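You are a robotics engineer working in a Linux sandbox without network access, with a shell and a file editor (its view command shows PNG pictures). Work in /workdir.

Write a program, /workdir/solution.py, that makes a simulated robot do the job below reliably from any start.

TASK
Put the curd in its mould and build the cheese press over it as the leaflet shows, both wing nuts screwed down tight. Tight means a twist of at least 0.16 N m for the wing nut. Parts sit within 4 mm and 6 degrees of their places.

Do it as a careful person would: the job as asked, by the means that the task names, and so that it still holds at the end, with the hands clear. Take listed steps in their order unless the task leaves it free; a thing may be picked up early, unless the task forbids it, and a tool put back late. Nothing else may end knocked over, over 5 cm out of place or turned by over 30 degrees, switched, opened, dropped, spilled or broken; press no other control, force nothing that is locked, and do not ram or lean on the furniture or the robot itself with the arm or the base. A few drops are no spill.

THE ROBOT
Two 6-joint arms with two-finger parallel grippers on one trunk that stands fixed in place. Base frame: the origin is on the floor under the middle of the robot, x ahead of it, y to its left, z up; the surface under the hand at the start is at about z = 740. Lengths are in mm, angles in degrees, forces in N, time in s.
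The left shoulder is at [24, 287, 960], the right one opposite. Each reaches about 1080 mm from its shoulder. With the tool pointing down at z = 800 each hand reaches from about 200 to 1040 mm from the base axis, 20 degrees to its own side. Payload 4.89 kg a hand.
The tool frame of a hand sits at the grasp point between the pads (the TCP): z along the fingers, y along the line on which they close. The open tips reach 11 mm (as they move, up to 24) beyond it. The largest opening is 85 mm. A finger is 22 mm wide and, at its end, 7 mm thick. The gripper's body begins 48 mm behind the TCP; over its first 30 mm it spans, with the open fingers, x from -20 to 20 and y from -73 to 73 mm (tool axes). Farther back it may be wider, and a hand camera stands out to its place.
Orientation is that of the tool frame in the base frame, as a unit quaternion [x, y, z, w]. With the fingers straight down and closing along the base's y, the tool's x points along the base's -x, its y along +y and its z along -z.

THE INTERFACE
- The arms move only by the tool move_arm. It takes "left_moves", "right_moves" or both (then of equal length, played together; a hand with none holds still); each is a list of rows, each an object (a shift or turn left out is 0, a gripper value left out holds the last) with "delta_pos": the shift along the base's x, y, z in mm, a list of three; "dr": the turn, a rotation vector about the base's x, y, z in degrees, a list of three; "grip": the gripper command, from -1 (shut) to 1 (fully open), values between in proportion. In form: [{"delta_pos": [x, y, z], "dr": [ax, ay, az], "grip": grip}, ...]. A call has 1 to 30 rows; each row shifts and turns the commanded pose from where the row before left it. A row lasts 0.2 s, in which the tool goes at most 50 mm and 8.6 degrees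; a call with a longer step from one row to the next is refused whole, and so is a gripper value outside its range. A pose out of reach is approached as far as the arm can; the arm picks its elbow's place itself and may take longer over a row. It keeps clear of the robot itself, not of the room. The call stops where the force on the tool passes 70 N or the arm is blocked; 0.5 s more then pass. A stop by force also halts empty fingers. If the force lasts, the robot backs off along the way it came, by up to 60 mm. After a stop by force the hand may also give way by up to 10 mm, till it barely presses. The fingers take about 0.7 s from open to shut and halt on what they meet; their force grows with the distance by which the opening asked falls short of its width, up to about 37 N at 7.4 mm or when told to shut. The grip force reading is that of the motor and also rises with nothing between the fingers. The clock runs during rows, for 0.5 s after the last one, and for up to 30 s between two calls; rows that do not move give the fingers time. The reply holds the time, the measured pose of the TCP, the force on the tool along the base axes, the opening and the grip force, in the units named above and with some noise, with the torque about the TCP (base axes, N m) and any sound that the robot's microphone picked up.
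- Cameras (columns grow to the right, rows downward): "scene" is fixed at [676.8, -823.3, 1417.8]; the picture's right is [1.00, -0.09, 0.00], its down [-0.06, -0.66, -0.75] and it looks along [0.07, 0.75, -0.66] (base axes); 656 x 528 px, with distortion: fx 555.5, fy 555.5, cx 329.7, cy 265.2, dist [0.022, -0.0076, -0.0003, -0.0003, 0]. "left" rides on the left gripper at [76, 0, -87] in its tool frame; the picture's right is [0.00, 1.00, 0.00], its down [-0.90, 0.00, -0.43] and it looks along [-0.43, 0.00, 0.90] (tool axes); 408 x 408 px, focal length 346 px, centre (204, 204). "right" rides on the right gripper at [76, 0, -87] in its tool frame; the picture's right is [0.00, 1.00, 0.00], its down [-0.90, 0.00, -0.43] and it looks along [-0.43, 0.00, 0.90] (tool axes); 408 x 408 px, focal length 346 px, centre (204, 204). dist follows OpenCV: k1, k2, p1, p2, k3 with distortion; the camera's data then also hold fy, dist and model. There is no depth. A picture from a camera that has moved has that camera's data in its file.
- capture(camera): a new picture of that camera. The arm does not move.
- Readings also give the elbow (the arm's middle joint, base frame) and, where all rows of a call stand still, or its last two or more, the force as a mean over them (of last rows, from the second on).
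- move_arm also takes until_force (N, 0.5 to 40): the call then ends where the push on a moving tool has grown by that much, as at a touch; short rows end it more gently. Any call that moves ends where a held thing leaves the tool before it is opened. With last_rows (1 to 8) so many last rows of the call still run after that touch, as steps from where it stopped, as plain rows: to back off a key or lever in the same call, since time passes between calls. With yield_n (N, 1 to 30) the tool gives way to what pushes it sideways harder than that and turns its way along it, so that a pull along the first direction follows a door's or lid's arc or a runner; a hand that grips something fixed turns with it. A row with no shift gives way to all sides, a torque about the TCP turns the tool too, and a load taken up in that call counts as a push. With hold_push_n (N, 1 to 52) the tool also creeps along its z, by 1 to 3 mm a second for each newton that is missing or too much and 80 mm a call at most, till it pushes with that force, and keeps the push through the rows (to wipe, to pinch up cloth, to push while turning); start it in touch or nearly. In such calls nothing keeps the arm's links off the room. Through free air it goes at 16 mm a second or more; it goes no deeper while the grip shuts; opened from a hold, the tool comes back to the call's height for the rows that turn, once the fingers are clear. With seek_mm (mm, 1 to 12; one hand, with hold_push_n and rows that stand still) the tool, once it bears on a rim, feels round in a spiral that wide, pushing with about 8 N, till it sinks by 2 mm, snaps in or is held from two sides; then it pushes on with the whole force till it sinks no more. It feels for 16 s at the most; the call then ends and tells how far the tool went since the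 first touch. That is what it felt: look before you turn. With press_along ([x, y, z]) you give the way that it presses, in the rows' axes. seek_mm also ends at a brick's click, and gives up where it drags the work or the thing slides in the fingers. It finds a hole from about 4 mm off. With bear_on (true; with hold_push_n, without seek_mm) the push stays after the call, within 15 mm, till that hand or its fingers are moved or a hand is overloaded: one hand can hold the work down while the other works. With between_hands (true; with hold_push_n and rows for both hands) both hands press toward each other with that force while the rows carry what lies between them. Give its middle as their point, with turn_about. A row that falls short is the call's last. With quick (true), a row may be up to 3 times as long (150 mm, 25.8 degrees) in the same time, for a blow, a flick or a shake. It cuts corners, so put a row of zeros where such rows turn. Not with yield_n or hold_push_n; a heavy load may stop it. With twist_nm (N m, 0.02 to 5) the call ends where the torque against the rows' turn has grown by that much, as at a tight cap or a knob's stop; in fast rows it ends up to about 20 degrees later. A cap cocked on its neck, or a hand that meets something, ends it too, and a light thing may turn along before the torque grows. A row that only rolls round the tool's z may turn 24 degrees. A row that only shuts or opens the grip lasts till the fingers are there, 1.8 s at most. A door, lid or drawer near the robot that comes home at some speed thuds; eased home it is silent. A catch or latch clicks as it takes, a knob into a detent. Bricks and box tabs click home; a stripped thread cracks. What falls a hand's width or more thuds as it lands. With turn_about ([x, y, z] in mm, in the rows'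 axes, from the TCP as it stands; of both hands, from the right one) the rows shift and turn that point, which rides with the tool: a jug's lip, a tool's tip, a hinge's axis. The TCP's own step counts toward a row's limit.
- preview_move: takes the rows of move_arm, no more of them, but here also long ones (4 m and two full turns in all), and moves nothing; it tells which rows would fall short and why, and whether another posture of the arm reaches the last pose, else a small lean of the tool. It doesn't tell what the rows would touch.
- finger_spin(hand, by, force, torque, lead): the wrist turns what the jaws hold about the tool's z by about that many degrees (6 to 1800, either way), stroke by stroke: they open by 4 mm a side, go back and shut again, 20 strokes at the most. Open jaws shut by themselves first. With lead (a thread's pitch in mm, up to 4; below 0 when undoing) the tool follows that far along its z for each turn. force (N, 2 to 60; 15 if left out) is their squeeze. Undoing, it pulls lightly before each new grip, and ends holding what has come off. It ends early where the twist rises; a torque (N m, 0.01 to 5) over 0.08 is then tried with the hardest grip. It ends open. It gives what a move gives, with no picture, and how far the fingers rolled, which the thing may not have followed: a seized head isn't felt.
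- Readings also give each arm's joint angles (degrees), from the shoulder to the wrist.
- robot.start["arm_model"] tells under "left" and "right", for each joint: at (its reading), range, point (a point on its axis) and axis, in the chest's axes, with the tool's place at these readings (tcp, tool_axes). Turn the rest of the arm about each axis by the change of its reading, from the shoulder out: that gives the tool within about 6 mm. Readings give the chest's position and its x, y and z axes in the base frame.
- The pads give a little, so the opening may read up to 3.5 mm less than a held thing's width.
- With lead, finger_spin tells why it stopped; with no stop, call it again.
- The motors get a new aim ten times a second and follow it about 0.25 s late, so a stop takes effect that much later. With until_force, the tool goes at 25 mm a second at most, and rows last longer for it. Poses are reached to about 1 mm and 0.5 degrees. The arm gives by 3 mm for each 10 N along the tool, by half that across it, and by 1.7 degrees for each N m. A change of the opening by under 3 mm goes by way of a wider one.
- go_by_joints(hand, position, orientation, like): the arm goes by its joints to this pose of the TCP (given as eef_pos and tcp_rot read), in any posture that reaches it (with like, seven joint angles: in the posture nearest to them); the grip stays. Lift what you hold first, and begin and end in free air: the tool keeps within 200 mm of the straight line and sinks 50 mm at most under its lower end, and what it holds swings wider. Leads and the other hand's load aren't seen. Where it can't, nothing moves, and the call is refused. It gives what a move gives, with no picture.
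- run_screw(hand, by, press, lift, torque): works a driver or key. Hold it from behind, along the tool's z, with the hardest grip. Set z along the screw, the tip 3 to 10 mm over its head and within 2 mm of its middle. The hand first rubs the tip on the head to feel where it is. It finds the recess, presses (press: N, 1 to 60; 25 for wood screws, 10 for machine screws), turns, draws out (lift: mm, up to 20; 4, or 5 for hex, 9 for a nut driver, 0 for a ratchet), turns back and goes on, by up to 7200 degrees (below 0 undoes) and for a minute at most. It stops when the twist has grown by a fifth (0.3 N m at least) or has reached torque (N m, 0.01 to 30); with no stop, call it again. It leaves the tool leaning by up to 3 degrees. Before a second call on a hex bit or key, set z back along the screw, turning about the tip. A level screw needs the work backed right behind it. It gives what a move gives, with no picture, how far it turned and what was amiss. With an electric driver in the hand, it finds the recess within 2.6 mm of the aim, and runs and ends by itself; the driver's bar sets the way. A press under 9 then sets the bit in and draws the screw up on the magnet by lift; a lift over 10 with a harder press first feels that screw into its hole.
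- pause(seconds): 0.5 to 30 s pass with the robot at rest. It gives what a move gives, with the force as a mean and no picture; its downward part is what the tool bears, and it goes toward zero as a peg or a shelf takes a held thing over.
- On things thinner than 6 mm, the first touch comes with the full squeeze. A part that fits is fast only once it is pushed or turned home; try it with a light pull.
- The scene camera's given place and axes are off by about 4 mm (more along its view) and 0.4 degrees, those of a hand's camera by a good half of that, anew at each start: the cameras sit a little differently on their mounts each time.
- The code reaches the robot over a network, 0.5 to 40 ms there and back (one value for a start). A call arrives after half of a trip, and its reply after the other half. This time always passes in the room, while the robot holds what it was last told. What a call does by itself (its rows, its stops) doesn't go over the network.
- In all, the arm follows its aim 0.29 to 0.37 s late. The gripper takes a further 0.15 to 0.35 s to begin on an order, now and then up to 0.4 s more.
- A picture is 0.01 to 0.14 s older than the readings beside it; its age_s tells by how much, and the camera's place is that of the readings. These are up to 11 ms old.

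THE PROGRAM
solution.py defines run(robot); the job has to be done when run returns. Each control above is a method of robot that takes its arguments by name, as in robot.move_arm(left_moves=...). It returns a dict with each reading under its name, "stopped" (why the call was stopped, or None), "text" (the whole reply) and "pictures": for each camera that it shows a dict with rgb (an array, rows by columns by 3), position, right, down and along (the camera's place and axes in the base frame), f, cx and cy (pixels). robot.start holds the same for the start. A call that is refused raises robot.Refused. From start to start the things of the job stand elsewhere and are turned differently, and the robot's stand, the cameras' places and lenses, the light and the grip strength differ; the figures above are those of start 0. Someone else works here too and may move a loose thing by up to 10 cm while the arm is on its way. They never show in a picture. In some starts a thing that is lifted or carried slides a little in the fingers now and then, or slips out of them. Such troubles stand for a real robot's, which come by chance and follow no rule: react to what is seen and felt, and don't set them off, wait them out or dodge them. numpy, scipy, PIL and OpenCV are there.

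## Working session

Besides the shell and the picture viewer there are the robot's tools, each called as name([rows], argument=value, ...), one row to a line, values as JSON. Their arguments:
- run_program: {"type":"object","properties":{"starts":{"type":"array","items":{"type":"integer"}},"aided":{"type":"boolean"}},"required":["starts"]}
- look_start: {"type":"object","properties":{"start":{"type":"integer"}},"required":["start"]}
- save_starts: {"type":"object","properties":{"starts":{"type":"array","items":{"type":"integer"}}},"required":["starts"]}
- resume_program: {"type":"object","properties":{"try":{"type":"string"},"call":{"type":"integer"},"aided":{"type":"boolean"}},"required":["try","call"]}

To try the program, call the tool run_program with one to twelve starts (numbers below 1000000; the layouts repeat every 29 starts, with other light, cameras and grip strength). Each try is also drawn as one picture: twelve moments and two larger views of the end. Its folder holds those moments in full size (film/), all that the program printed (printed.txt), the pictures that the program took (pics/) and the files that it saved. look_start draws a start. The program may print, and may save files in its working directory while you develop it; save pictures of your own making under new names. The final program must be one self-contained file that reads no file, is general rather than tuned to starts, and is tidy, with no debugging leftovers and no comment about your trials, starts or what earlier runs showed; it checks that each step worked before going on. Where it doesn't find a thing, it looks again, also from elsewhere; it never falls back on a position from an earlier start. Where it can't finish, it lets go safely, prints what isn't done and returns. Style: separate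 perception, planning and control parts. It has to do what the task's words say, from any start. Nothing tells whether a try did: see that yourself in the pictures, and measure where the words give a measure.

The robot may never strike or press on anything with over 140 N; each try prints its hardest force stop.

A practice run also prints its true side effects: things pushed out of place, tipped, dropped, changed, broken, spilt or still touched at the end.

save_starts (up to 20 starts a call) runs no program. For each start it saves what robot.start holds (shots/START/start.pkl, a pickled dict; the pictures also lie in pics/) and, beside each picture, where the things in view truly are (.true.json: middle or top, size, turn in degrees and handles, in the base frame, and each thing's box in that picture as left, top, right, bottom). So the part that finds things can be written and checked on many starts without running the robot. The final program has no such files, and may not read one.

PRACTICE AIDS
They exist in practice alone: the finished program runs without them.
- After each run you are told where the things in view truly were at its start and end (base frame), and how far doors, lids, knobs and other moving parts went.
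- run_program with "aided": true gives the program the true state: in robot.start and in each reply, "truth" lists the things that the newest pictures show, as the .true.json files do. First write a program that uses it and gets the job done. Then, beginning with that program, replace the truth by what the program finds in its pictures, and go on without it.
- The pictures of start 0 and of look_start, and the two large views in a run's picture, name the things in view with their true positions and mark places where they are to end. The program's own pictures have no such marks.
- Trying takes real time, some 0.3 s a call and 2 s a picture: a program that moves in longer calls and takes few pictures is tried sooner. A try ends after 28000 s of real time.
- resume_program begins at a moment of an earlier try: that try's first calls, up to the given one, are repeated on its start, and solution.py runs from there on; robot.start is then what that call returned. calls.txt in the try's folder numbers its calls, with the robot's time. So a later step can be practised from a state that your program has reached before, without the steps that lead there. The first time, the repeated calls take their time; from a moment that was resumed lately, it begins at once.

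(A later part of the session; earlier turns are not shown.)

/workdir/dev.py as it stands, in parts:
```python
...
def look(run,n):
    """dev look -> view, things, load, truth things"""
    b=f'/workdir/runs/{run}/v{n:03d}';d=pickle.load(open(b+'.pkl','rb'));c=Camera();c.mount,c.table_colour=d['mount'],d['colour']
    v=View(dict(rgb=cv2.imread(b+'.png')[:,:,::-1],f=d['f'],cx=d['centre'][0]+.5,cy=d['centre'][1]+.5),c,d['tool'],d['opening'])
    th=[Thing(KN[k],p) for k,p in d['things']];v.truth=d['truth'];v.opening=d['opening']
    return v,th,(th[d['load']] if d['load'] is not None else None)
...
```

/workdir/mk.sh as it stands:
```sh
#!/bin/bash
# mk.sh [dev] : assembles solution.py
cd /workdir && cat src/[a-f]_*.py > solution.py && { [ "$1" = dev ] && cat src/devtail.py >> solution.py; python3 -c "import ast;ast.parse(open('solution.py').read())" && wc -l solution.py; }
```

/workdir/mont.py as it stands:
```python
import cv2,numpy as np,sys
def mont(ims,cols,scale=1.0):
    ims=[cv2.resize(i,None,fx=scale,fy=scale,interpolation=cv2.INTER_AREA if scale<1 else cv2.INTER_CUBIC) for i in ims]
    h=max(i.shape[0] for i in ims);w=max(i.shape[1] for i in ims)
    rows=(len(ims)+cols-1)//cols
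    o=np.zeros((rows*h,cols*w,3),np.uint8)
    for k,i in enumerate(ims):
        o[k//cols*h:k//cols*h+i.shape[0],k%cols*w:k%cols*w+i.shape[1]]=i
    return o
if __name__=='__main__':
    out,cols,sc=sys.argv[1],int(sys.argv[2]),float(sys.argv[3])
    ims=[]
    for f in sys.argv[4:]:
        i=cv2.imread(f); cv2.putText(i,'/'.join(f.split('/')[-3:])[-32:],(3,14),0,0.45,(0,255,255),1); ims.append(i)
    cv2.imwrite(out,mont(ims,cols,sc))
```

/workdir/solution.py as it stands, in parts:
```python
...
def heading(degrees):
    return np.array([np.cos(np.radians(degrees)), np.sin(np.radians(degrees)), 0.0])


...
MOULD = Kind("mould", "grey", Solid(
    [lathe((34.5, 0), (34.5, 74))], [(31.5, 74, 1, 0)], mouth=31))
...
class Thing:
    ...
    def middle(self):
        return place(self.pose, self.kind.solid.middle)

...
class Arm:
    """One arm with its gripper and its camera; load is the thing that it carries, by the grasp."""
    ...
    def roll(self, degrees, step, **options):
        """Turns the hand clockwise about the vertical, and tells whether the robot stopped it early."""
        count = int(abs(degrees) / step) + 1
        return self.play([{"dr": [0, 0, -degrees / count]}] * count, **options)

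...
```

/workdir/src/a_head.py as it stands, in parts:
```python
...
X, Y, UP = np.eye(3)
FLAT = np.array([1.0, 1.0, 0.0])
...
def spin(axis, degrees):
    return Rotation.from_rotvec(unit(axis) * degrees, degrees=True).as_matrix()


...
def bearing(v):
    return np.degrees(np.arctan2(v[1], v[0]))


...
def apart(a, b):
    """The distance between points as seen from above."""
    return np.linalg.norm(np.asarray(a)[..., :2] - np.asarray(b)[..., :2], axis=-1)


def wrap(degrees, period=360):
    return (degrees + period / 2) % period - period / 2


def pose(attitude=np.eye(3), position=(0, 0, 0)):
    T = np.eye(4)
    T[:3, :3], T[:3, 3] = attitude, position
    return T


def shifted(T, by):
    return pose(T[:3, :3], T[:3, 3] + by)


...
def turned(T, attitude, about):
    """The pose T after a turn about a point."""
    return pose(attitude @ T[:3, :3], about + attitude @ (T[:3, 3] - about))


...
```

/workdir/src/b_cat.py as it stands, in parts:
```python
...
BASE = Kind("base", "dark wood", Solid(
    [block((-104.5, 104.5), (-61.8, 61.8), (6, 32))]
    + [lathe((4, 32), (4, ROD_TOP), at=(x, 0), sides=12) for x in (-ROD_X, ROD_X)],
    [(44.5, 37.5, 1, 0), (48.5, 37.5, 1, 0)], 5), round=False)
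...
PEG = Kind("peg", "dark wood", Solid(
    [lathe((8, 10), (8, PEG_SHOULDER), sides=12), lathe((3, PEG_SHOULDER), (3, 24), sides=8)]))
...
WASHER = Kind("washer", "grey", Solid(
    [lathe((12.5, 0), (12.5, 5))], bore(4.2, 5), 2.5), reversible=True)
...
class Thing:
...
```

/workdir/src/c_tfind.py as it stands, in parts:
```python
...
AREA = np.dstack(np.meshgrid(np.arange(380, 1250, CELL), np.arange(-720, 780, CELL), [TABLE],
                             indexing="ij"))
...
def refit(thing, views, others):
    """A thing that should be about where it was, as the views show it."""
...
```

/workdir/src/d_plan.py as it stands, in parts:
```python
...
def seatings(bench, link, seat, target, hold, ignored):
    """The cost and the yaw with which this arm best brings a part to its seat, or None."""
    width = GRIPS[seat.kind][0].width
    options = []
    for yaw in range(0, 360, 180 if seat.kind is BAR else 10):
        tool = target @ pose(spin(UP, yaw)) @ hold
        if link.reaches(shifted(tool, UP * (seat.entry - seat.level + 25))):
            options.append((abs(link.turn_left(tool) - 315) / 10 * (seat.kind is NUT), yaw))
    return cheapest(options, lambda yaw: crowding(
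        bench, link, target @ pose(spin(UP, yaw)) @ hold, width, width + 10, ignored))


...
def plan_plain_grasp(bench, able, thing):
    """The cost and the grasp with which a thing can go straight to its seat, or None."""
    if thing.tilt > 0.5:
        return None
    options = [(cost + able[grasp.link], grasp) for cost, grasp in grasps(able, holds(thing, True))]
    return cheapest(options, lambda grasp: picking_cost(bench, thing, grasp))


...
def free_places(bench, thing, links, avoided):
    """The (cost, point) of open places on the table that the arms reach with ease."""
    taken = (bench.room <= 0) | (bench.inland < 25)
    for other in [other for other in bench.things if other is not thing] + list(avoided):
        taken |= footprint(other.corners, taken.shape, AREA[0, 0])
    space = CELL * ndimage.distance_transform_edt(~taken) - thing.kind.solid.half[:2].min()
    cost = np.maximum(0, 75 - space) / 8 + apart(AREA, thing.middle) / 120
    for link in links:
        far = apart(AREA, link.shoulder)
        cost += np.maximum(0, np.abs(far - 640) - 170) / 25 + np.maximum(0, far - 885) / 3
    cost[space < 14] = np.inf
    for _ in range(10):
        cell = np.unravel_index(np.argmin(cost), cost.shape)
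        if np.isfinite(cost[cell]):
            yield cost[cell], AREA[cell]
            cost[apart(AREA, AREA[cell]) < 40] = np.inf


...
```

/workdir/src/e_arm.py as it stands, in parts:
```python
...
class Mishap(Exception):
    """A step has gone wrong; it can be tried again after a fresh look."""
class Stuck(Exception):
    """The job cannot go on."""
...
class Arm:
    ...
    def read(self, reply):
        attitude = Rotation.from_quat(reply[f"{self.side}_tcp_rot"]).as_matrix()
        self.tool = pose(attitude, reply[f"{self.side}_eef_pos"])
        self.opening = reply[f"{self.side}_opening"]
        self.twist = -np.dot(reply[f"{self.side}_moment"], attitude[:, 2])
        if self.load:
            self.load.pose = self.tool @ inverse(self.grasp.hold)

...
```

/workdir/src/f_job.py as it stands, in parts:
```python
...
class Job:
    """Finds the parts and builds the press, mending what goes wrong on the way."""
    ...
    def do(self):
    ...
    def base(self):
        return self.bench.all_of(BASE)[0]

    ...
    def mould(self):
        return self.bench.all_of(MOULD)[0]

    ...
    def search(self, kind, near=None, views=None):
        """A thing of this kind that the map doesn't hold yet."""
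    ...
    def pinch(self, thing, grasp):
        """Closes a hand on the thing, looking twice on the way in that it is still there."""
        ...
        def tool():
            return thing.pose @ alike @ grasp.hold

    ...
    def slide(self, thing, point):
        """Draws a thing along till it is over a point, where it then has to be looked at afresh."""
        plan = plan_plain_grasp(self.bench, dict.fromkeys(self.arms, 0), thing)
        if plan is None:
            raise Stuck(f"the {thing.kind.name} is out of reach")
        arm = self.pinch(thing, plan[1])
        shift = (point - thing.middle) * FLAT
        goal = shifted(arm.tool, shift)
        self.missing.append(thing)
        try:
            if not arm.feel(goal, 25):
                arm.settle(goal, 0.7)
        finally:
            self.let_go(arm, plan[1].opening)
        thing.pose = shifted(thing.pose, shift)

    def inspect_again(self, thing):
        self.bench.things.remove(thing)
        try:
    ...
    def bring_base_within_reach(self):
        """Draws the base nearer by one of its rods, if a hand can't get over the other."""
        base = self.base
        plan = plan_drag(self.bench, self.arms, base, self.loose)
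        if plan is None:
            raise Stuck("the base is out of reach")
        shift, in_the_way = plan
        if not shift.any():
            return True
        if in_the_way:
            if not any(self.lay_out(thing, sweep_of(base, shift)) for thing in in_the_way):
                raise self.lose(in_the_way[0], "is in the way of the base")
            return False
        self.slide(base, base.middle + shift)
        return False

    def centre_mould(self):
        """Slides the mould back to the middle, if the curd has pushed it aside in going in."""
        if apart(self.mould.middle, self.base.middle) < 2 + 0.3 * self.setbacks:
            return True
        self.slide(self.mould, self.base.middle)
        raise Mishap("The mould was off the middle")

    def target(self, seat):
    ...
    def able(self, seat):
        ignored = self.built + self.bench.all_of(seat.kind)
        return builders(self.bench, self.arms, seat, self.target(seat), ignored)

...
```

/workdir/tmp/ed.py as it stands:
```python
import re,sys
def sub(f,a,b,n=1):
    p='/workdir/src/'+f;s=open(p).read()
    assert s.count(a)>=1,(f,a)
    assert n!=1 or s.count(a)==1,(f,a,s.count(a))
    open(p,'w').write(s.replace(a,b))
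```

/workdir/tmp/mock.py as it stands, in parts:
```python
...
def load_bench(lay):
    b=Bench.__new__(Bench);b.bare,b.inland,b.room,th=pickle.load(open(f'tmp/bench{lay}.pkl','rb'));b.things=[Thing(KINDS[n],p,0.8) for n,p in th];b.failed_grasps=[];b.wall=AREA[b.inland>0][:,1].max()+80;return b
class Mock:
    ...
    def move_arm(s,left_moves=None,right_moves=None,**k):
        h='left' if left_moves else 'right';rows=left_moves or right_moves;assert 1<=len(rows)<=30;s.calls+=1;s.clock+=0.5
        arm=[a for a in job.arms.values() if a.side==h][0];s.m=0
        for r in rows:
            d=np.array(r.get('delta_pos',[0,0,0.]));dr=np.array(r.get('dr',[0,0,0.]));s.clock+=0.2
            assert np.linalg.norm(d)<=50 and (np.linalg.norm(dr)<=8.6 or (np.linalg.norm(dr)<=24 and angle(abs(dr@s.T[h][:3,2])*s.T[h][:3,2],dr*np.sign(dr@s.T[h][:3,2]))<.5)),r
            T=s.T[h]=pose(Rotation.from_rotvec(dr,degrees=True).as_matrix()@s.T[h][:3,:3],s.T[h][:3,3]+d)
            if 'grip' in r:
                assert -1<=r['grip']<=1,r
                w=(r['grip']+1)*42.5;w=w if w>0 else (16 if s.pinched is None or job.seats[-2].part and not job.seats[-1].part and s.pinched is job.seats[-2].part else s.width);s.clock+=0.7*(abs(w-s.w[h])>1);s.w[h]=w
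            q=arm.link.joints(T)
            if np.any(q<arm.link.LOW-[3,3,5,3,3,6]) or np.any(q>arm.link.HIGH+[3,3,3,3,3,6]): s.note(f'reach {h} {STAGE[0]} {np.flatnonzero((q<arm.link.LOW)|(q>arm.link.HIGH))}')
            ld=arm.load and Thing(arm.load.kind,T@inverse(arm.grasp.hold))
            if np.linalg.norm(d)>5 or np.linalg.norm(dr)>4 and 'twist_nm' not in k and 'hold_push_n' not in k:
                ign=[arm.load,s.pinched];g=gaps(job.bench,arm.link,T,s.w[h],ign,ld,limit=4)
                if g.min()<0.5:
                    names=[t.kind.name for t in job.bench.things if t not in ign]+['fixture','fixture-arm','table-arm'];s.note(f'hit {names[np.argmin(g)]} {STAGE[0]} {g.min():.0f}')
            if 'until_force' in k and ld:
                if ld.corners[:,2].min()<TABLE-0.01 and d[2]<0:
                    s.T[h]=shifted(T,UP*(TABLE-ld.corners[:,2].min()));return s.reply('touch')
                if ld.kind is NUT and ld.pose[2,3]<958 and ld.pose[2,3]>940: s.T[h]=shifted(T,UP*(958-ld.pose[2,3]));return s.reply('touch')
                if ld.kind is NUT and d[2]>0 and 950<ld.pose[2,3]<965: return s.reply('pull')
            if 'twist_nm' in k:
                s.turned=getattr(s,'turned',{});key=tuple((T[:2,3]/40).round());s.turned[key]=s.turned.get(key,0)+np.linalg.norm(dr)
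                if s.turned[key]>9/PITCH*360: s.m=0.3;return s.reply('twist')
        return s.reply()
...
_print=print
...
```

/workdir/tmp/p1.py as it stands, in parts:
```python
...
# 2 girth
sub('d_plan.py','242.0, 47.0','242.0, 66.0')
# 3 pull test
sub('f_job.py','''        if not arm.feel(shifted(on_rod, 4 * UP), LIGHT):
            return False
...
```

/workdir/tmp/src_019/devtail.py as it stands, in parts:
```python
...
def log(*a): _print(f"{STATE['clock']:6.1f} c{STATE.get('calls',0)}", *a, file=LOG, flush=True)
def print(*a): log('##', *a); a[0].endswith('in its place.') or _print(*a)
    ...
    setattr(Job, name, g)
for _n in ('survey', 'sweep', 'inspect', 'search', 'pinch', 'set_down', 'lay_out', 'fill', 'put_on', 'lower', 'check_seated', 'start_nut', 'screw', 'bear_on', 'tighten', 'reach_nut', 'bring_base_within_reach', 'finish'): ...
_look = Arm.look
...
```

```bash
cd /workdir/tmp && cat > p2.py <<'EOF'
from ed import sub
sub('f_job.py','''        self.slide(base, base.middle + shift)
        return False
''','''        if not self.slide(base, base.middle + shift):
            raise Stuck("the base is out of reach")
        return False
''')
sub('f_job.py','''        if apart(self.mould.middle, self.base.middle) < 2 + 0.3 * self.setbacks:
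            return True
        self.slide(self.mould, self.base.middle)
        raise Mishap("The mould was off the middle")
''','''        off = apart(self.mould.middle, self.base.middle)
        if off > 2 + 0.3 * self.setbacks and self.slide(self.mould, self.base.middle):
            raise Mishap(f"The mould was {off:.1f} mm off the middle")
        return True
''')
sub('f_job.py','''        """Draws a thing along till it is over a point, where it then has to be looked at afresh."""''','''        """Draws a thing along till it is over a point; tells whether a hand could get at it."""''')
sub('f_job.py','''        if plan is None:
            raise Stuck(f"the {thing.kind.name} is out of reach")
        arm = self.pinch(thing, plan[1])
        shift =''','''        if plan is None:
            return False
        arm = self.pinch(thing, plan[1])
        shift =''')
sub('f_job.py','''        thing.pose = shifted(thing.pose, shift)

    def inspect_again''','''        thing.pose = shifted(thing.pose, shift)
        return True

    def inspect_again''')
EOF
python3 p2.py; cd ..; sed -n 60,90p dev.py; cat > tmp/e1.py <<'EOF'
exec(open('dev.py').read())
import re,collections
D=collections.defaultdict(list)
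for run in sys.argv[1:]:
    ctx=None;n=None
    for l in open(f'runs/{run}/log.txt'):
        m=re.search(r'> (put_on|pinch|check_seated|reach_nut) +([a-z ]*)',l)
        if m: ctx=(m.group(2).split()[0],m.group(1))
        m=re.search(r'look v(\d+)',l)
        if m: n=int(m.group(1))
        m=re.search(r'refit [\d.]+s base q([\d.]+) .*err\[([^\]]*)\]',l)
        if m:
            v,th,ld,tr=look(run,n);b=[t for t in th if t.kind is BASE][0]
            u=[u for u in v.truth if u['name']=='press base']
            if not u: continue
            s=refit(b,[v],th);e=(s.middle-u[0]['centre'])[:2];e0=np.array(m.group(2).split(),float)[:2]
            x=v.tool[:2,0]/np.linalg.norm(v.tool[:2,0])
            D[ctx].append([float(m.group(1)),s.quality,e0@x,e@x,np.linalg.norm(e0),np.linalg.norm(e),wrap(bearing(s.pose[:3,0])-u[0]['yaw'],180)])
for k in sorted(D):
    a=np.array(D[k]);print(' '.join(k).ljust(24),len(a),'q old/new %.2f %.2f  bias x %.2f %.2f'%tuple(a[:,:4].mean(0)),'rms',np.sqrt((a[:,4:]**2).mean(0)),'max',np.abs(a[:,4:]).max(0),'minq',a[:,:2].min(0))
EOF
export OMP_NUM_THREADS=1 OPENBLAS_NUM_THREADS=1; time python3 tmp/e1.py 019_start{2,3,5,8,9,14,17,20,22,25}
```

```text
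    th=[Thing(KN[k],p) for k,p in d['things']];v.truth=d['truth'];v.opening=d['opening']
    return v,th,(th[d['load']] if d['load'] is not None else None)
def show(run,ns,out='/workdir/tmp/o.png',cols=3,s=1.5,model=True):
    ims=[]
    for n in ns:
        v,th,ld=look(run,n);im=draw(v,[t for t in th if v.shows(t.middle,t.kind.solid.radius)] if model else [],th,2,mask=False);cv2.putText(im,str(n),(5,30),0,1,(255,255,255),2);ims.append(im)
    cv2.imwrite(out,mont(ims,cols,s/2))
import re
def looks_after(run,pat):
    """numbers of the first look after each log line matching pat"""
    out=[];arm=False
    for l in open(f'/workdir/runs/{run}/log.txt'):
        if re.search(pat,l): arm=True
        m=re.search(r'look v(\d+)',l)
        if m and arm: out.append(int(m.group(1)));arm=False
    return out
def true_thing(v,kind,near):
    u=[u for u in v.truth if NM.get(u['name']) is kind]
    return min(u,key=lambda u:np.linalg.norm(np.array(u['centre'])-near)) if u else NoneTraceback (most recent call last):
  File "/workdir/tmp/e1.py", line 13, in <module>
    v,th,ld,tr=look(run,n);b=[t for t in th if t.kind is BASE][0]
    ^^^^^^^^^^
ValueError: not enough values to unpack (expected 4, got 3)

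real	0m0.814s
user	0m0.558s
sys	0m0.098s
```

```bash
cd /workdir; sed -i 's/v,th,ld,tr=look/v,th,ld=look/' tmp/e1.py; export OMP_NUM_THREADS=1 OPENBLAS_NUM_THREADS=1; time python3 tmp/e1.py 019_start{2,3,5,8,9,14,17,20,22,25}
```

```text
bar check_seated         20 q old/new 0.80 0.81  bias x 0.33 0.33 rms [0.7  0.69 0.36] max [1.22 1.34 0.6 ] minq [0.68 0.7 ]
bar put_on               24 q old/new 0.85 0.84  bias x -0.00 0.25 rms [0.66 0.7  0.37] max [1.3  1.27 0.67] minq [0.54 0.56]
base pinch               6 q old/new 0.80 0.85  bias x 0.19 -0.25 rms [0.82 0.82 0.33] max [0.98 1.35 0.48] minq [0.79 0.84]
curd check_seated        10 q old/new 0.88 0.89  bias x 0.62 0.61 rms [0.75 0.73 0.37] max [0.95 0.99 0.62] minq [0.81 0.84]
curd put_on              10 q old/new 0.85 0.87  bias x 0.67 0.66 rms [0.83 0.79 0.39] max [1.17 1.2  0.68] minq [0.74 0.79]
follower check_seated    10 q old/new 0.86 0.87  bias x 0.54 0.54 rms [0.68 0.68 0.34] max [1.   1.02 0.57] minq [0.71 0.83]
follower put_on          15 q old/new 0.83 0.86  bias x 0.64 0.61 rms [0.73 0.68 0.3 ] max [1.04 0.94 0.61] minq [0.68 0.81]
mould check_seated       10 q old/new 0.85 0.87  bias x 0.54 0.54 rms [0.7  0.68 0.38] max [1.02 1.03 0.64] minq [0.65 0.78]
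mould put_on             10 q old/new 0.86 0.89  bias x 0.58 0.60 rms [0.68 0.72 0.38] max [1.   1.1  0.65] minq [0.7  0.81]
pan check_seated         11 q old/new 0.47 0.66  bias x 0.38 0.55 rms [1.32 0.76 0.47] max [2.14 1.13 0.69] minq [0.25 0.52]
pan put_on               11 q old/new 0.49 0.60  bias x 0.33 0.40 rms [1.19 0.66 0.3 ] max [2.11 0.87 0.49] minq [0.25 0.41]
pusher check_seated      10 q old/new 0.86 0.88  bias x 0.61 0.60 rms [0.74 0.72 0.39] max [1.1  0.98 0.7 ] minq [0.67 0.81]
pusher put_on            10 q old/new 0.86 0.88  bias x 0.61 0.59 rms [0.77 0.76 0.38] max [1.2  1.15 0.6 ] minq [0.71 0.81]
spring check_seated      20 q old/new 0.75 0.77  bias x 0.42 0.12 rms [0.96 1.02 0.32] max [2.1  1.9  0.51] minq [0.5  0.66]
spring put_on            23 q old/new 0.77 0.78  bias x 0.36 0.11 rms [0.87 0.92 0.4 ] max [1.8  1.69 0.68] minq [0.52 0.53]
washer check_seated      20 q old/new 0.77 0.79  bias x 0.16 0.14 rms [0.77 0.8  0.35] max [1.72 1.67 0.75] minq [0.5  0.65]
washer put_on            20 q old/new 0.78 0.80  bias x 0.33 0.22 rms [0.89 0.92 0.36] max [1.84 1.74 0.65] minq [0.52 0.57]
wing put_on              20 q old/new 0.74 0.76  bias x 0.04 -0.04 rms [0.88 0.75 0.34] max [2.32 1.73 0.72] minq [0.61 0.58]
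wing reach_nut           50 q old/new 0.82 0.82  bias x 0.45 0.31 rms [0.92 0.87 0.29] max [1.88 1.67 0.68] minq [0.67 0.69]
real	0m22.584s
user	0m20.677s
sys	0m1.643s
```

```bash
cd /workdir; export OMP_NUM_THREADS=1 OPENBLAS_NUM_THREADS=1; ls tmp/bench*.pkl | wc -l; (python3 tmp/mock.py $(seq 0 14) > tmp/m1.txt 2>&1 &) ; python3 tmp/mock.py $(seq 15 28) > tmp/m2.txt 2>&1; sleep 20; cat tmp/m1.txt tmp/m2.txt | sed -E 's/(pan|moul|curd|foll|push|bar|spri|wash|nut)[LR] //g' | cut -c1-260
```

```text
29
0 cpu 27 sim 1015 calls 536 pics 133 spriR[g3.0] {The wing nut is jammed.} >0 {The wing nut is jammed.} >0 {The wing nut is jammed.} >0 {The wing nut is jammed.} >0 {The wing nut is jammed.} >0 {The wing nut is jammed.} >0 {The wing nut is jammed.} >0 {The win
1 cpu 28 sim 1129 calls 582 pics 145 spriR(t0,l10,w18) >0 barR(t0,l9,w32) >0 {The wing nut is jammed.} >0 {The wing nut is jammed.} >0 {The wing nut is jammed.} >0 {The wing nut is jammed.} >0 {The wing nut is jammed.} >0 {The wing nut is jammed.} >0 {The wing
2 cpu 29 sim 1106 calls 577 pics 145 >0 spriR[g3.6] barR(t0,l10,w32) >0 {The wing nut is jammed.} >0 {The wing nut is jammed.} >0 {The wing nut is jammed.} >0 {The wing nut is jammed.} >0 {The wing nut is jammed.} >0 {The wing nut is jammed.} >0 {The wing nut 
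3 cpu 47 sim 890 calls 443 pics 132 nutR(t29,l3,w16) >0 >0 >0 >0 >0 >0 >0 >0 >0 >0 >0 STOP a step has failed too often []
4 cpu 37 sim 1111 calls 579 pics 145 spriL(t0,l30,w18) >0 >0 {The wing nut is jammed.} >0 {The wing nut is jammed.} >0 {The wing nut is jammed.} >0 {The wing nut is jammed.} >0 {The wing nut is jammed.} >0 {The wing nut is jammed.} >0 {The wing nut is jammed.}
5 cpu 28 sim 1001 calls 528 pics 132 >0 {The wing nut is jammed.} >0 {The wing nut is jammed.} >0 {The wing nut is jammed.} >0 {The wing nut is jammed.} >0 {The wing nut is jammed.} >0 {The wing nut is jammed.} >0 {The wing nut is jammed.} >0 {The wing nut is 
6 cpu 29 sim 1185 calls 602 pics 150 baseR >0 >0 {The wing nut is jammed.} >0 {The wing nut is jammed.} >0 {The wing nut is jammed.} >0 {The wing nut is jammed.} >0 {The wing nut is jammed.} >0 {The wing nut is jammed.} >0 {The wing nut is jammed.} >0 {The win
7 cpu 26 sim 1049 calls 553 pics 138 baseL nutR[g2.2] {The wing nut is jammed.} >0 {The wing nut is jammed.} >0 {The wing nut is jammed.} >0 {The wing nut is jammed.} >0 {The wing nut is jammed.} >0 {The wing nut is jammed.} >0 {The wing nut is jammed.} >0 {Th
8 cpu 25 sim 1103 calls 575 pics 145 >0 nutR(t4,l4,w4) >0 {The wing nut is jammed.} >0 {The wing nut is jammed.} >0 {The wing nut is jammed.} >0 {The wing nut is jammed.} >0 {The wing nut is jammed.} >0 {The wing nut is jammed.} >0 {The wing nut is jammed.} >0
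9 cpu 26 sim 1070 calls 559 pics 139 spriL(t89,l30,w18) >0 {The wing nut is jammed.} >0 {The wing nut is jammed.} >0 {The wing nut is jammed.} >0 {The wing nut is jammed.} >0 {The wing nut is jammed.} >0 {The wing nut is jammed.} >0 {The wing nut is jammed.} >
10 cpu 48 sim 1227 calls 638 pics 163 >0 follL(t0,l10,w14) >0 pushL(t0,l20,w46) >0 spriR(t0,l20,w18) >0 >0 {The wing nut is jammed.} >0 {The wing nut is jammed.} >0 {The wing nut is jammed.} >0 {The wing nut is jammed.} >0 {The wing nut is jammed.} >0 {The win
11 cpu 26 sim 1068 calls 556 pics 139 nutR(t45,l5,w4) >0 {The wing nut is jammed.} >0 {The wing nut is jammed.} >0 {The wing nut is jammed.} >0 {The wing nut is jammed.} >0 {The wing nut is jammed.} >0 {The wing nut is jammed.} >0 {The wing nut is jammed.} >0 
12 cpu 29 sim 1079 calls 561 pics 139 curdR(t0,l20,w57) >0 {The wing nut is jammed.} >0 {The wing nut is jammed.} >0 {The wing nut is jammed.} >0 {The wing nut is jammed.} >0 {The wing nut is jammed.} >0 {The wing nut is jammed.} >0 {The wing nut is jammed.} >
13 cpu 40 sim 1456 calls 705 pics 173 baseL >0 spriL(t0,l50,w18) >0 >0 >0 >0 >0 nutR(t0,l10,w16) >0 {The wing nut is jammed.} >0 {The wing nut is jammed.} >0 {The wing nut is jammed.} >0 {The wing nut is jammed.} >0 {The wing nut is jammed.} >0 {The wing nut i
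15 cpu 33 sim 1241 calls 602 pics 145 curdR(t0,l20,w57) >0 >0 {The wing nut is jammed.} >0 {The wing nut is jammed.} >0 {The wing nut is jammed.} >0 {The wing nut is jammed.} >0 {The wing nut is jammed.} >0 {The wing nut is jammed.} >0 {The wing nut is jammed.
16 cpu 37 sim 1237 calls 627 pics 161 >0 baseR >0 nutL(t87,l9,w42) >20 >0 nutR(t0,l10,w16) >0 {The wing nut is jammed.} >0 {The wing nut is jammed.} >0 {The wing nut is jammed.} >0 {The wing nut is jammed.} >0 {The wing nut is jammed.} >0 {The wing nut is jamm
17 cpu 35 sim 1272 calls 650 pics 163 >0 >0 nutR(t13,l7,w16) >0 >0 >0 {The wing nut is jammed.} >0 {The wing nut is jammed.} >0 {The wing nut is jammed.} >0 {The wing nut is jammed.} >0 {The wing nut is jammed.} >0 {The wing nut is jammed.} >0 {The wing nut is
18 cpu 37 sim 1223 calls 627 pics 157 follL(t0,l20,w14) >0 spriL(t0,l50,w18) >0 barR(t0,l20,w32) >0 >0 {The wing nut is jammed.} >0 {The wing nut is jammed.} >0 {The wing nut is jammed.} >0 {The wing nut is jammed.} >0 {The wing nut is jammed.} >0 {The wing nu
19 cpu 33 sim 1048 calls 549 pics 143 barR[g1.0] spriR(t89,l30,w18) >0 nutR(t92,l0,w19) >90 nutR(t118,l0,w23) >118 nutR(t90,l11,w42) >20 {The wing nut is jammed.} >0 {The wing nut is jammed.} >0 {The wing nut is jammed.} >0 {The wing nut is jammed.} >0 {The wi
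20 cpu 29 sim 1072 calls 558 pics 139 spriR(t89,l30,w18) >0 {The wing nut is jammed.} >0 {The wing nut is jammed.} >0 {The wing nut is jammed.} >0 {The wing nut is jammed.} >0 {The wing nut is jammed.} >0 {The wing nut is jammed.} >0 {The wing nut is jammed.} 
21 cpu 22 sim 1076 calls 560 pics 139 barL(t0,l10,w32) >0 {The wing nut is jammed.} >0 {The wing nut is jammed.} >0 {The wing nut is jammed.} >0 {The wing nut is jammed.} >0 {The wing nut is jammed.} >0 {The wing nut is jammed.} >0 {The wing nut is jammed.} >0
22 cpu 27 sim 1006 calls 536 pics 133 nutR[g2.9] {The wing nut is jammed.} >0 {The wing nut is jammed.} >0 {The wing nut is jammed.} >0 {The wing nut is jammed.} >0 {The wing nut is jammed.} >0 {The wing nut is jammed.} >0 {The wing nut is jammed.} >0 {The win
23 cpu 27 sim 1143 calls 581 pics 138 baseL {The wing nut is jammed.} >0 {The wing nut is jammed.} >0 {The wing nut is jammed.} >0 {The wing nut is jammed.} >0 {The wing nut is jammed.} >0 {The wing nut is jammed.} >0 {The wing nut is jammed.} >0 {The wing nut
24 cpu 26 sim 1022 calls 538 pics 133 {The wing nut is jammed.} >0 {The wing nut is jammed.} >0 {The wing nut is jammed.} >0 {The wing nut is jammed.} >0 {The wing nut is jammed.} >0 {The wing nut is jammed.} >0 {The wing nut is jammed.} >0 {The wing nut is ja
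25 cpu 32 sim 1041 calls 543 pics 133 {The wing nut is jammed.} >0 {The wing nut is jammed.} >0 {The wing nut is jammed.} >0 {The wing nut is jammed.} >0 {The wing nut is jammed.} >0 {The wing nut is jammed.} >0 {The wing nut is jammed.} >0 {The wing nut is ja
26 cpu 32 sim 1155 calls 600 pics 151 spriR(t90,l10,w18) >20 >0 barR(t0,l10,w32) >0 {The wing nut is jammed.} >0 {The wing nut is jammed.} >0 {The wing nut is jammed.} >0 {The wing nut is jammed.} >0 {The wing nut is jammed.} >0 {The wing nut is jammed.} >0 {T
27 cpu 27 sim 1150 calls 588 pics 145 follR[g2.2] >0 barR(t0,l10,w32) >0 {The wing nut is jammed.} >0 {The wing nut is jammed.} >0 {The wing nut is jammed.} >0 {The wing nut is jammed.} >0 {The wing nut is jammed.} >0 {The wing nut is jammed.} >0 {The wing nut
28 cpu 31 sim 1179 calls 608 pics 151 curdR(t0,l40,w57) >0 >0 barR(t0,l10,w32) >0 {The wing nut is jammed.} >0 {The wing nut is jammed.} >0 {The wing nut is jammed.} >0 {The wing nut is jammed.} >0 {The wing nut is jammed.} >0 {The wing nut is jammed.} >0 {The
```

```bash
cd /workdir; export OMP_NUM_THREADS=1 OPENBLAS_NUM_THREADS=1; sed -i "s/if ld.kind is NUT and d\[2\]>0 and 950<ld.pose\[2,3\]<965: return s.reply('pull')/if ld.kind is NUT and d[2]>0 and 950<ld.pose[2,3]<965: s.T[h]=shifted(T,-d);return s.reply('pull')/" tmp/mock.py; grep -E "^(3|14) " tmp/m1.txt | cut -c1-500; cat > tmp/e2.py <<'EOF'
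import sys
sys.argv=sys.argv[:1]
exec(open('tmp/mock.py').read())
B=load_bench(3)
for t in B.things:
    if t.kind is not PEG: _print(t.kind.name,t.middle,round(t.tilt),round(bearing(t.pose[:3,0])))
_print(B.wall)
EOF
python3 tmp/e2.py
```

```text
3 cpu 47 sim 890 calls 443 pics 132 panL moulL curdR follL pushL nutR(t29,l3,w16) >0 barR spriR spriR >0 spriL barR washR washR >0 washR >0 washR >0 washR >0 washR >0 washR >0 washR >0 washR >0 washR >0 STOP a step has failed too often []
14 cpu 36 sim 1206 calls 622 pics 156 baseL panL moulL curdL follL pushL barR >0 barL spriR spriR >0 spriL barR >0 barL washR washL[g0.8] nutL {The wing nut is jammed.} >0 nutL {The wing nut is jammed.} >0 nutL {The wing nut is jammed.} >0 nutL {The wing nut is jammed.} >0 nutL {The wing nut is jammed.} >0 nutL {The wing nut is jammed.} >0 nutL {The wing nut is jammed.} >0 nutL {The wing nut is jammed.} >0 nutL {The wing nut is jammed.} STOP a step has failed too often >0 []
bar [ 919.42 -295.39  748.  ] 0 99
bar [ 819.75 -338.86  748.  ] 0 101
pusher [887.23 539.39 758.  ] 0 2
washer [ 699.11 -242.93  760.5 ] 0 3
saucer [870.03 258.21 746.  ] 0 -2
peg board [ 676.38 -255.15  745.  ] 0 119
washer [ 653.58 -267.75  760.5 ] 0 -6
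pan [672.42 265.81 750.25] 0 15
follower [893.21 374.69 756.5 ] 0 -13
curd [870.83 -73.07 767.  ] 0 -7
mould [743.52 383.77 777.  ] 0 -7
base [725.17  46.59 852.5 ] 0 0
spring [ 927. -296.  770.] 0 52
spring [624. -55. 754.] 0 124
wing nut [ 839.51 -264.76  755.53] 29 -176
wing nut [ 999. -177.  751.] 0 113
827.0
```

```bash
cd /workdir; export OMP_NUM_THREADS=1 OPENBLAS_NUM_THREADS=1; cat > tmp/e2.py <<'EOF'
import sys
sys.argv=sys.argv[:1]
exec(open('tmp/mock.py').read())
_f=Job.fetch
def fetch(s,seat):
    if seat.kind is WASHER:
        _print('able',{l.side:round(c,1) for l,c in s.able(seat).items()},[(t.middle,t.tilt) for t in s.loose if t.kind is WASHER])
        for t in s.loose:
            if t.kind is WASHER:
                for l in s.arms:
                    p=plan_plain_grasp(s.bench,{l:0},t);_print('  ',l.side,p and p[0])
    return _f(s,seat)
Job.fetch=fetch
B=load_bench(3);ALL=list(B.things);robot=Mock();OUT=[];job=Job(robot);job.bench=B
TRIES=3
try: job.do()
except Stuck as e: _print(e)
EOF
python3 tmp/e2.py
```

```text
able {np.int64(1): np.float64(0.2), np.int64(-1): np.float64(0.3)} [(array([ 699.11, -242.93,  760.5 ]), np.float64(2.013168567464644e-05)), (array([ 653.58, -267.75,  760.5 ]), np.float64(1.985826846724704e-05))]
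   1 None
   -1 4.765965900564942
   1 6.1035743783563285
   -1 4.646682870666972
able {np.int64(1): np.float64(0.2)} [(array([ 699.11, -242.93,  760.5 ]), np.float64(2.013168567464644e-05))]
   1 None
   -1 4.765965900564942
able {np.int64(1): np.float64(0.2)} [(array([ 749. , -102. ,  742.5]), np.float64(1.980313203006426e-05))]
   1 None
   -1 3.1931742337585773
able {np.int64(1): np.float64(0.2)} [(array([ 749. , -102. ,  742.5]), np.float64(6.782531746879245e-05))]
   1 None
   -1 3.1931909202928663
a step has failed too often
```

```bash
cd /workdir/tmp; export OMP_NUM_THREADS=1 OPENBLAS_NUM_THREADS=1; cat > p3.py <<'EOF'
from ed import sub
sub('d_plan.py','''    for _ in range(10):
        cell = np.unravel_index(np.argmin(cost), cost.shape)
        if np.isfinite(cost[cell]):
            yield cost[cell], AREA[cell]
            cost[apart(AREA, AREA[cell]) < 40] = np.inf
''','''    for spacing in range(40, 100, 2):
        cell = np.unravel_index(np.argmin(cost), cost.shape)
        if np.isfinite(cost[cell]):
            yield cost[cell], AREA[cell]
            cost[apart(AREA, AREA[cell]) < spacing] = np.inf
''')
sub('d_plan.py','''    options = []
    for cost, point in free_places(bench, thing, {grasp.link, builder}, avoided):
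        cost += 25 * (plan_plain_grasp(bench, {builder: 0}, Thing(thing.kind, pose(position=point))) is None)
        moved = shifted(rest.pose, (point - rest.middle) * FLAT)
        options += [(cost + abs(yaw) / 150, turned(moved, spin(UP, yaw), point))
                    for yaw in range(-180, 180, 20)]
''','''    options, handy_places = [], 0
    for cost, point in free_places(bench, thing, {grasp.link, builder}, avoided):
        handy = plan_plain_grasp(bench, {builder: 0}, Thing(thing.kind, pose(position=point)))
        moved = shifted(rest.pose, (point - rest.middle) * FLAT)
        options += [(cost + 25 * (not handy) + abs(yaw) / 150, turned(moved, spin(UP, yaw), point))
                    for yaw in range(-180, 180, 20)]
        handy_places += bool(handy)
        if handy_places == 8:
            break
''')
EOF
python3 p3.py; cd ..; python3 tmp/e2.py;  (python3 tmp/mock.py $(seq 0 14) > tmp/m1.txt 2>&1 &) ; python3 tmp/mock.py $(seq 15 28) > tmp/m2.txt 2>&1; sleep 30; cat tmp/m1.txt tmp/m2.txt | sed -E 's/(pan|moul|curd|foll|push|bar|spri|wash|nut)[LR] //g; s/ calls [0-9]+ pics [0-9]+//' | cut -c1-200
```

```text
able {np.int64(1): np.float64(0.2), np.int64(-1): np.float64(0.3)} [(array([ 699.11, -242.93,  760.5 ]), np.float64(2.013168567464644e-05)), (array([ 653.58, -267.75,  760.5 ]), np.float64(1.985826846724704e-05))]
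   1 None
   -1 4.765965900564942
   1 6.1035743783563285
   -1 4.646682870666972
able {np.int64(1): np.float64(0.2)} [(array([ 699.11, -242.93,  760.5 ]), np.float64(2.013168567464644e-05))]
   1 None
   -1 4.765965900564942
able {np.int64(1): np.float64(0.2)} [(array([ 602. , -279. ,  742.5]), np.float64(1.980313203006426e-05))]
   1 4.084411709721424
   -1 2.904598987133342
0 cpu 15 sim 971 spriR[g3.0] nutR(t118,l48,w42) >10 OK []
1 cpu 23 sim 1077 spriR(t0,l10,w18) >0 barR(t0,l9,w32) >0 >0 OK []
2 cpu 16 sim 1045 >0 spriR[g3.6] barR(t0,l10,w32) >0 nutR(t0,l10,w16) >0 OK []
3 cpu 32 sim 1149 nutR(t29,l3,w16) >0 >0 >0 nutR(t0,l20,w42) >0 OK []
4 cpu 22 sim 1031 spriL(t0,l30,w18) >0 >0 OK []
5 cpu 16 sim 1019 >0 nutR(t0,l30,w16) >0 OK []
6 cpu 21 sim 1128 baseR >0 >0 >0 OK []
7 cpu 15 sim 1010 baseL nutR[g2.2] nutR(t0,l10,w16) >0 OK []
8 cpu 19 sim 1008 >0 nutR(t4,l4,w4) >0 OK []
9 cpu 17 sim 973 spriL(t89,l30,w18) >0 OK []
10 cpu 36 sim 1187 >0 follL(t0,l10,w14) >0 pushL(t0,l20,w46) >0 spriR(t0,l20,w18) >0 >0 nutR(t0,l22,w42) >0 OK []
11 cpu 14 sim 971 nutR(t45,l5,w4) >0 OK []
12 cpu 19 sim 1038 curdR(t0,l20,w57) >0 nutL(t0,l10,w4) >0 OK []
13 cpu 30 sim 1367 baseL >0 spriL(t0,l50,w18) >0 >0 >0 >0 >0 nutR(t0,l10,w16) >0 >0 OK []
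15 cpu 17 sim 1045 curdR(t0,l20,w57) >0 >0 OK []
16 cpu 27 sim 1214 >0 baseR >0 nutL(t87,l9,w42) >20 >0 nutR(t0,l10,w16) >0 OK []
17 cpu 23 sim 1234 >0 >0 nutR(t13,l7,w16) >0 >0 >0 nutR(t9,l3,w16) >0 OK []
18 cpu 25 sim 1187 follL(t0,l20,w14) >0 spriL(t0,l50,w18) >0 barR(t0,l20,w32) >0 >0 nutL(t118,l38,w42) >20 OK []
19 cpu 23 sim 1130 barR[g1.0] spriR(t89,l30,w18) >0 nutR(t92,l0,w19) >90 nutR(t118,l0,w23) >118 nutR(t90,l11,w42) >20 nutR(t118,l48,w42) >10 OK []
20 cpu 16 sim 959 spriR(t89,l30,w18) >0 OK []
21 cpu 19 sim 1028 barL(t0,l10,w32) >0 nutL(t51,l2,w4) >0 OK []
22 cpu 16 sim 954 nutR[g2.9] nutR(t90,l30,w42) >0 OK []
23 cpu 13 sim 949 baseL OK []
24 cpu 13 sim 923 OK []
25 cpu 15 sim 967 OK []
26 cpu 22 sim 1120 spriR(t90,l10,w18) >20 >0 barR(t0,l10,w32) >0 >0 OK []
27 cpu 19 sim 1045 follR[g2.2] >0 barR(t0,l10,w32) >0 nutR(t0,l20,w16) >0 OK []
28 cpu 18 sim 1095 curdR(t0,l40,w57) >0 >0 barR(t0,l10,w32) >0 OK []
```

```bash
cd /workdir; grep "^14 " tmp/m1.txt | sed -E 's/(pan|moul|curd|foll|push|bar|spri|wash|nut)[LR] //g'; sed -i "s/'reach_nut', 'bring_base_within_reach'/'reach_nut', 'slide', 'centre_mould', 'bring_base_within_reach'/" src/devtail.py; ./mk.sh dev; cat >> solution.py <<'EOF'
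# exercise: mould set down off the middle, first go at each nut without turning
_target = Job.target
def target(s, seat):
    T = _target(s, seat)
    return shifted(T, 2.6 * heading(T[0, 3] * 37)if False else 2.6 * heading(round(s.base.middle[0] / 40) * 100)) if seat.kind is MOULD and not seat.part else T
Job.target = target
_sn = Job.start_nut; TRIED = []
def start_nut(s, arm, seat):
    if seat in TRIED: return _sn(s, arm, seat)
    TRIED.append(seat); arm.roll = lambda d, st, **k: Arm.roll(arm, 0.1, st, **k)
    try: r = _sn(s, arm, seat)
    finally: del arm.roll
    log('## UNTURNED nut judged', r); return r
Job.start_nut = start_nut
EOF
python3 -c "import ast;ast.parse(open('solution.py').read())"
```

```text
2049 solution.py
```

run_program(starts=[12,26,27,28], aided=true)

```text
start 12: the program ran to its end; ended at 1382 s after 787 calls; force stops 0; side effects: none; picture: runs/020_start12/film.png
truly, at the start (base frame, mm): press base middle [656.0, 43.0, 850.0], turned -131.0 degrees; whey pan middle [638.0, 255.0, 751.0], turned 92.0 degrees; cheese mould middle [593.0, 458.0, 777.0], turned 164.0 degrees; wrapped curd middle [927.0, 43.0, 767.0], turned 45.0 degrees; follower disc middle [809.0, 408.0, 756.0], turned -13.0 degrees; blue pusher middle [599.0, 369.0, 758.0], turned -16.0 degrees; press bar middle [647.0, -354.0, 748.0], turned -5.0 degrees; press spring middle [851.0, 43.0, 754.0], turned 126.0 degrees; thick washer middle [644.0, -201.0, 760.0], turned -100.0 degrees; press bar middle [932.0, -314.0, 748.0], turned -105.0 degrees; press spring middle [844.0, -165.0, 754.0], turned -158.0 degrees; thick washer middle [695.0, -209.0, 760.0], turned -100.0 degrees; wing nut middle [798.0, -201.0, 751.0], turned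 127.0 degrees; wing nut middle [591.0, -261.0, 751.0], turned 12.0 degrees; peg board middle [669.0, -205.0, 752.0], turned -100.0 degrees
truly, at the end (base frame, mm): press base middle [657.0, 42.0, 850.0], turned -132.0 degrees; whey pan middle [657.0, 42.0, 785.0], turned 112.0 degrees; cheese mould middle [655.0, 41.0, 815.0], turned 136.0 degrees; follower disc middle [657.0, 42.0, 852.0], turned -46.0 degrees; blue pusher middle [657.0, 42.0, 866.0], turned -40.0 degrees; press bar middle [657.0, 41.0, 892.0], turned 49.0 degrees; thick washer middle [605.0, -17.0, 946.0], turned -88.0 degrees; press bar middle [657.0, 41.0, 936.0], turned -132.0 degrees; thick washer middle [709.0, 100.0, 946.0], turned 9.0 degrees; wing nut middle [605.0, -16.0, 961.0], turned -54.0 degrees; wing nut middle [709.0, 100.0, 961.0], turned -170.0 degrees
The curd is no longer where it was.
The bar has slipped from the fingers.
A wing nut holds against 0.27 N m.
A wing nut holds against 0.27 N m.
A wing nut holds against 0.28 N m.
The press is built and tight.

start 26: the program ran to its end; ended at 1485 s after 795 calls; force stops 0; side effects: none; picture: runs/020_start26/film.png
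truly, at the start (base frame, mm): press base middle [690.0, 88.0, 850.0], turned 8.0 degrees; whey pan middle [592.0, 288.0, 751.0], turned 178.0 degrees; cheese mould middle [688.0, 443.0, 777.0], turned -72.0 degrees; wrapped curd middle [874.0, 230.0, 767.0], turned -3.0 degrees; follower disc middle [646.0, 566.0, 756.0], turned 20.0 degrees; blue pusher middle [512.0, 118.0, 758.0], turned -128.0 degrees; press bar middle [833.0, -240.0, 748.0], turned -76.0 degrees; press spring middle [518.0, -142.0, 754.0], turned -152.0 degrees; thick washer middle [614.0, -204.0, 760.0], turned -87.0 degrees; press bar middle [864.0, 46.0, 748.0], turned -87.0 degrees; press spring middle [836.0, -132.0, 748.0], turned 124.0 degrees; thick washer middle [665.0, -201.0, 760.0], turned -87.0 degrees; wing nut middle [783.0, -59.0, 751.0], turned -84.0 degrees; wing nut middle [541.0, -268.0, 751.0], turned 60.0 degrees; peg board middle [639.0, -202.0, 752.0], turned -87.0 degrees; curd saucer middle [770.0, 260.0, 748.0], turned -90.0 degrees
truly, at the end (base frame, mm): press base middle [689.0, 88.0, 850.0], turned 8.0 degrees; whey pan middle [690.0, 88.0, 785.0], turned 149.0 degrees; cheese mould middle [689.0, 89.0, 815.0], turned -104.0 degrees; follower disc middle [688.0, 88.0, 852.0], turned -24.0 degrees; blue pusher middle [688.0, 87.0, 866.0], turned -137.0 degrees; press bar middle [690.0, 88.0, 892.0], turned 8.0 degrees; thick washer middle [612.0, 77.0, 946.0], turned -77.0 degrees; press bar middle [690.0, 89.0, 936.0], turned -172.0 degrees; thick washer middle [766.0, 99.0, 946.0], turned -117.0 degrees; wing nut middle [767.0, 99.0, 961.0], turned -90.0 degrees; wing nut middle [612.0, 77.0, 961.0], turned 125.0 degrees
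The spring is no longer where it was.
The bar has slipped from the fingers.
A wing nut holds against 0.26 N m.
A wing nut holds against 0.27 N m.
A wing nut holds against 0.29 N m.
The press is built and tight.

start 27: the program ran to its end; ended at 1356 s after 725 calls; force stops 0; side effects: none; picture: runs/020_start27/film.png
truly, at the start (base frame, mm): press base middle [782.0, -126.0, 850.0], turned -1.0 degrees; whey pan middle [974.0, -50.0, 751.0], turned -69.0 degrees; cheese mould middle [715.0, 69.0, 777.0], turned 54.0 degrees; wrapped curd middle [691.0, 234.0, 767.0], turned -179.0 degrees; follower disc middle [835.0, 12.0, 756.0], turned 76.0 degrees; blue pusher middle [732.0, 347.0, 758.0], turned 61.0 degrees; press bar middle [844.0, -516.0, 748.0], turned 13.0 degrees; press spring middle [869.0, -327.0, 754.0], turned 77.0 degrees; thick washer middle [738.0, -308.0, 760.0], turned -93.0 degrees; press bar middle [995.0, -365.0, 748.0], turned 117.0 degrees; press spring middle [896.0, -376.0, 754.0], turned -7.0 degrees; thick washer middle [790.0, -310.0, 760.0], turned -93.0 degrees; wing nut middle [676.0, -442.0, 751.0], turned 67.0 degrees; wing nut middle [1012.0, -204.0, 751.0], turned 8.0 degrees; curd saucer middle [920.0, 160.0, 748.0], turned -90.0 degrees; peg board middle [764.0, -309.0, 752.0], turned -93.0 degrees
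truly, at the end (base frame, mm): press base middle [782.0, -127.0, 850.0], turned -2.0 degrees; whey pan middle [782.0, -127.0, 785.0], turned -119.0 degrees; cheese mould middle [781.0, -127.0, 815.0], turned 58.0 degrees; follower disc middle [781.0, -127.0, 852.0], turned 85.0 degrees; blue pusher middle [782.0, -127.0, 866.0], turned 32.0 degrees; press bar middle [782.0, -127.0, 892.0], turned -1.0 degrees; press spring middle [704.0, -125.0, 914.0], turned 93.0 degrees; thick washer middle [704.0, -125.0, 946.0], turned -38.0 degrees; press bar middle [782.0, -127.0, 936.0], turned 178.0 degrees; press spring middle [860.0, -129.0, 914.0], turned 8.0 degrees; thick washer middle [861.0, -129.0, 946.0], turned -66.0 degrees; wing nut middle [704.0, -125.0, 961.0], turned 114.0 degrees; wing nut middle [860.0, -129.0, 961.0], turned 150.0 degrees
The mould was 2.2 mm off the middle.
A wing nut holds against 0.26 N m.
A wing nut holds against 0.27 N m.
A wing nut holds against 0.29 N m.
The press is built and tight.

start 28: the program ran to its end; ended at 1725 s after 936 calls; force stops 0; side effects: none; picture: runs/020_start28/film.png
truly, at the start (base frame, mm): press base middle [805.0, 62.0, 850.0], turned -90.0 degrees; whey pan middle [661.0, 105.0, 751.0], turned 174.0 degrees; cheese mould middle [641.0, 299.0, 777.0], turned -155.0 degrees; wrapped curd middle [937.0, 66.0, 767.0], turned 107.0 degrees; follower disc middle [743.0, 242.0, 756.0], turned -10.0 degrees; blue pusher middle [666.0, 449.0, 758.0], turned 139.0 degrees; press bar middle [806.0, -223.0, 748.0], turned -90.0 degrees; press spring middle [866.0, -292.0, 754.0], turned 15.0 degrees; thick washer middle [683.0, -210.0, 760.0], turned -92.0 degrees; press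 bar middle [1007.0, -225.0, 748.0], turned 174.0 degrees; press spring middle [660.0, -36.0, 754.0], turned -98.0 degrees; thick washer middle [735.0, -211.0, 760.0], turned -92.0 degrees; wing nut middle [643.0, -335.0, 751.0], turned -172.0 degrees; wing nut middle [628.0, -113.0, 751.0], turned -101.0 degrees; peg board middle [709.0, -211.0, 752.0], turned -92.0 degrees; curd saucer middle [870.0, 260.0, 748.0], turned -90.0 degrees
truly, at the end (base frame, mm): press base middle [804.0, 62.0, 850.0], turned -91.0 degrees; whey pan middle [803.0, 61.0, 785.0], turned -174.0 degrees; cheese mould middle [803.0, 61.0, 815.0], turned 175.0 degrees; follower disc middle [803.0, 61.0, 852.0], turned -32.0 degrees; blue pusher middle [804.0, 61.0, 866.0], turned 99.0 degrees; press bar middle [805.0, 61.0, 936.0], turned -90.0 degrees; press spring middle [806.0, 139.0, 914.0], turned 123.0 degrees; thick washer middle [805.0, 139.0, 946.0], turned -57.0 degrees; press bar middle [805.0, 61.0, 892.0], turned 89.0 degrees; press spring middle [804.0, -17.0, 914.0], turned -84.0 degrees; thick washer middle [804.0, -17.0, 946.0], turned -88.0 degrees; wing nut middle [804.0, -16.0, 961.0], turned -4.0 degrees; wing nut middle [805.0, 140.0, 961.0], turned 124.0 degrees
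The mould was 2.6 mm off the middle.
The spring has slipped from the fingers.
A wing nut holds against 0.27 N m.
A wing nut holds against 0.26 N m.
A wing nut holds against 0.28 N m.
The press is built and tight.
```

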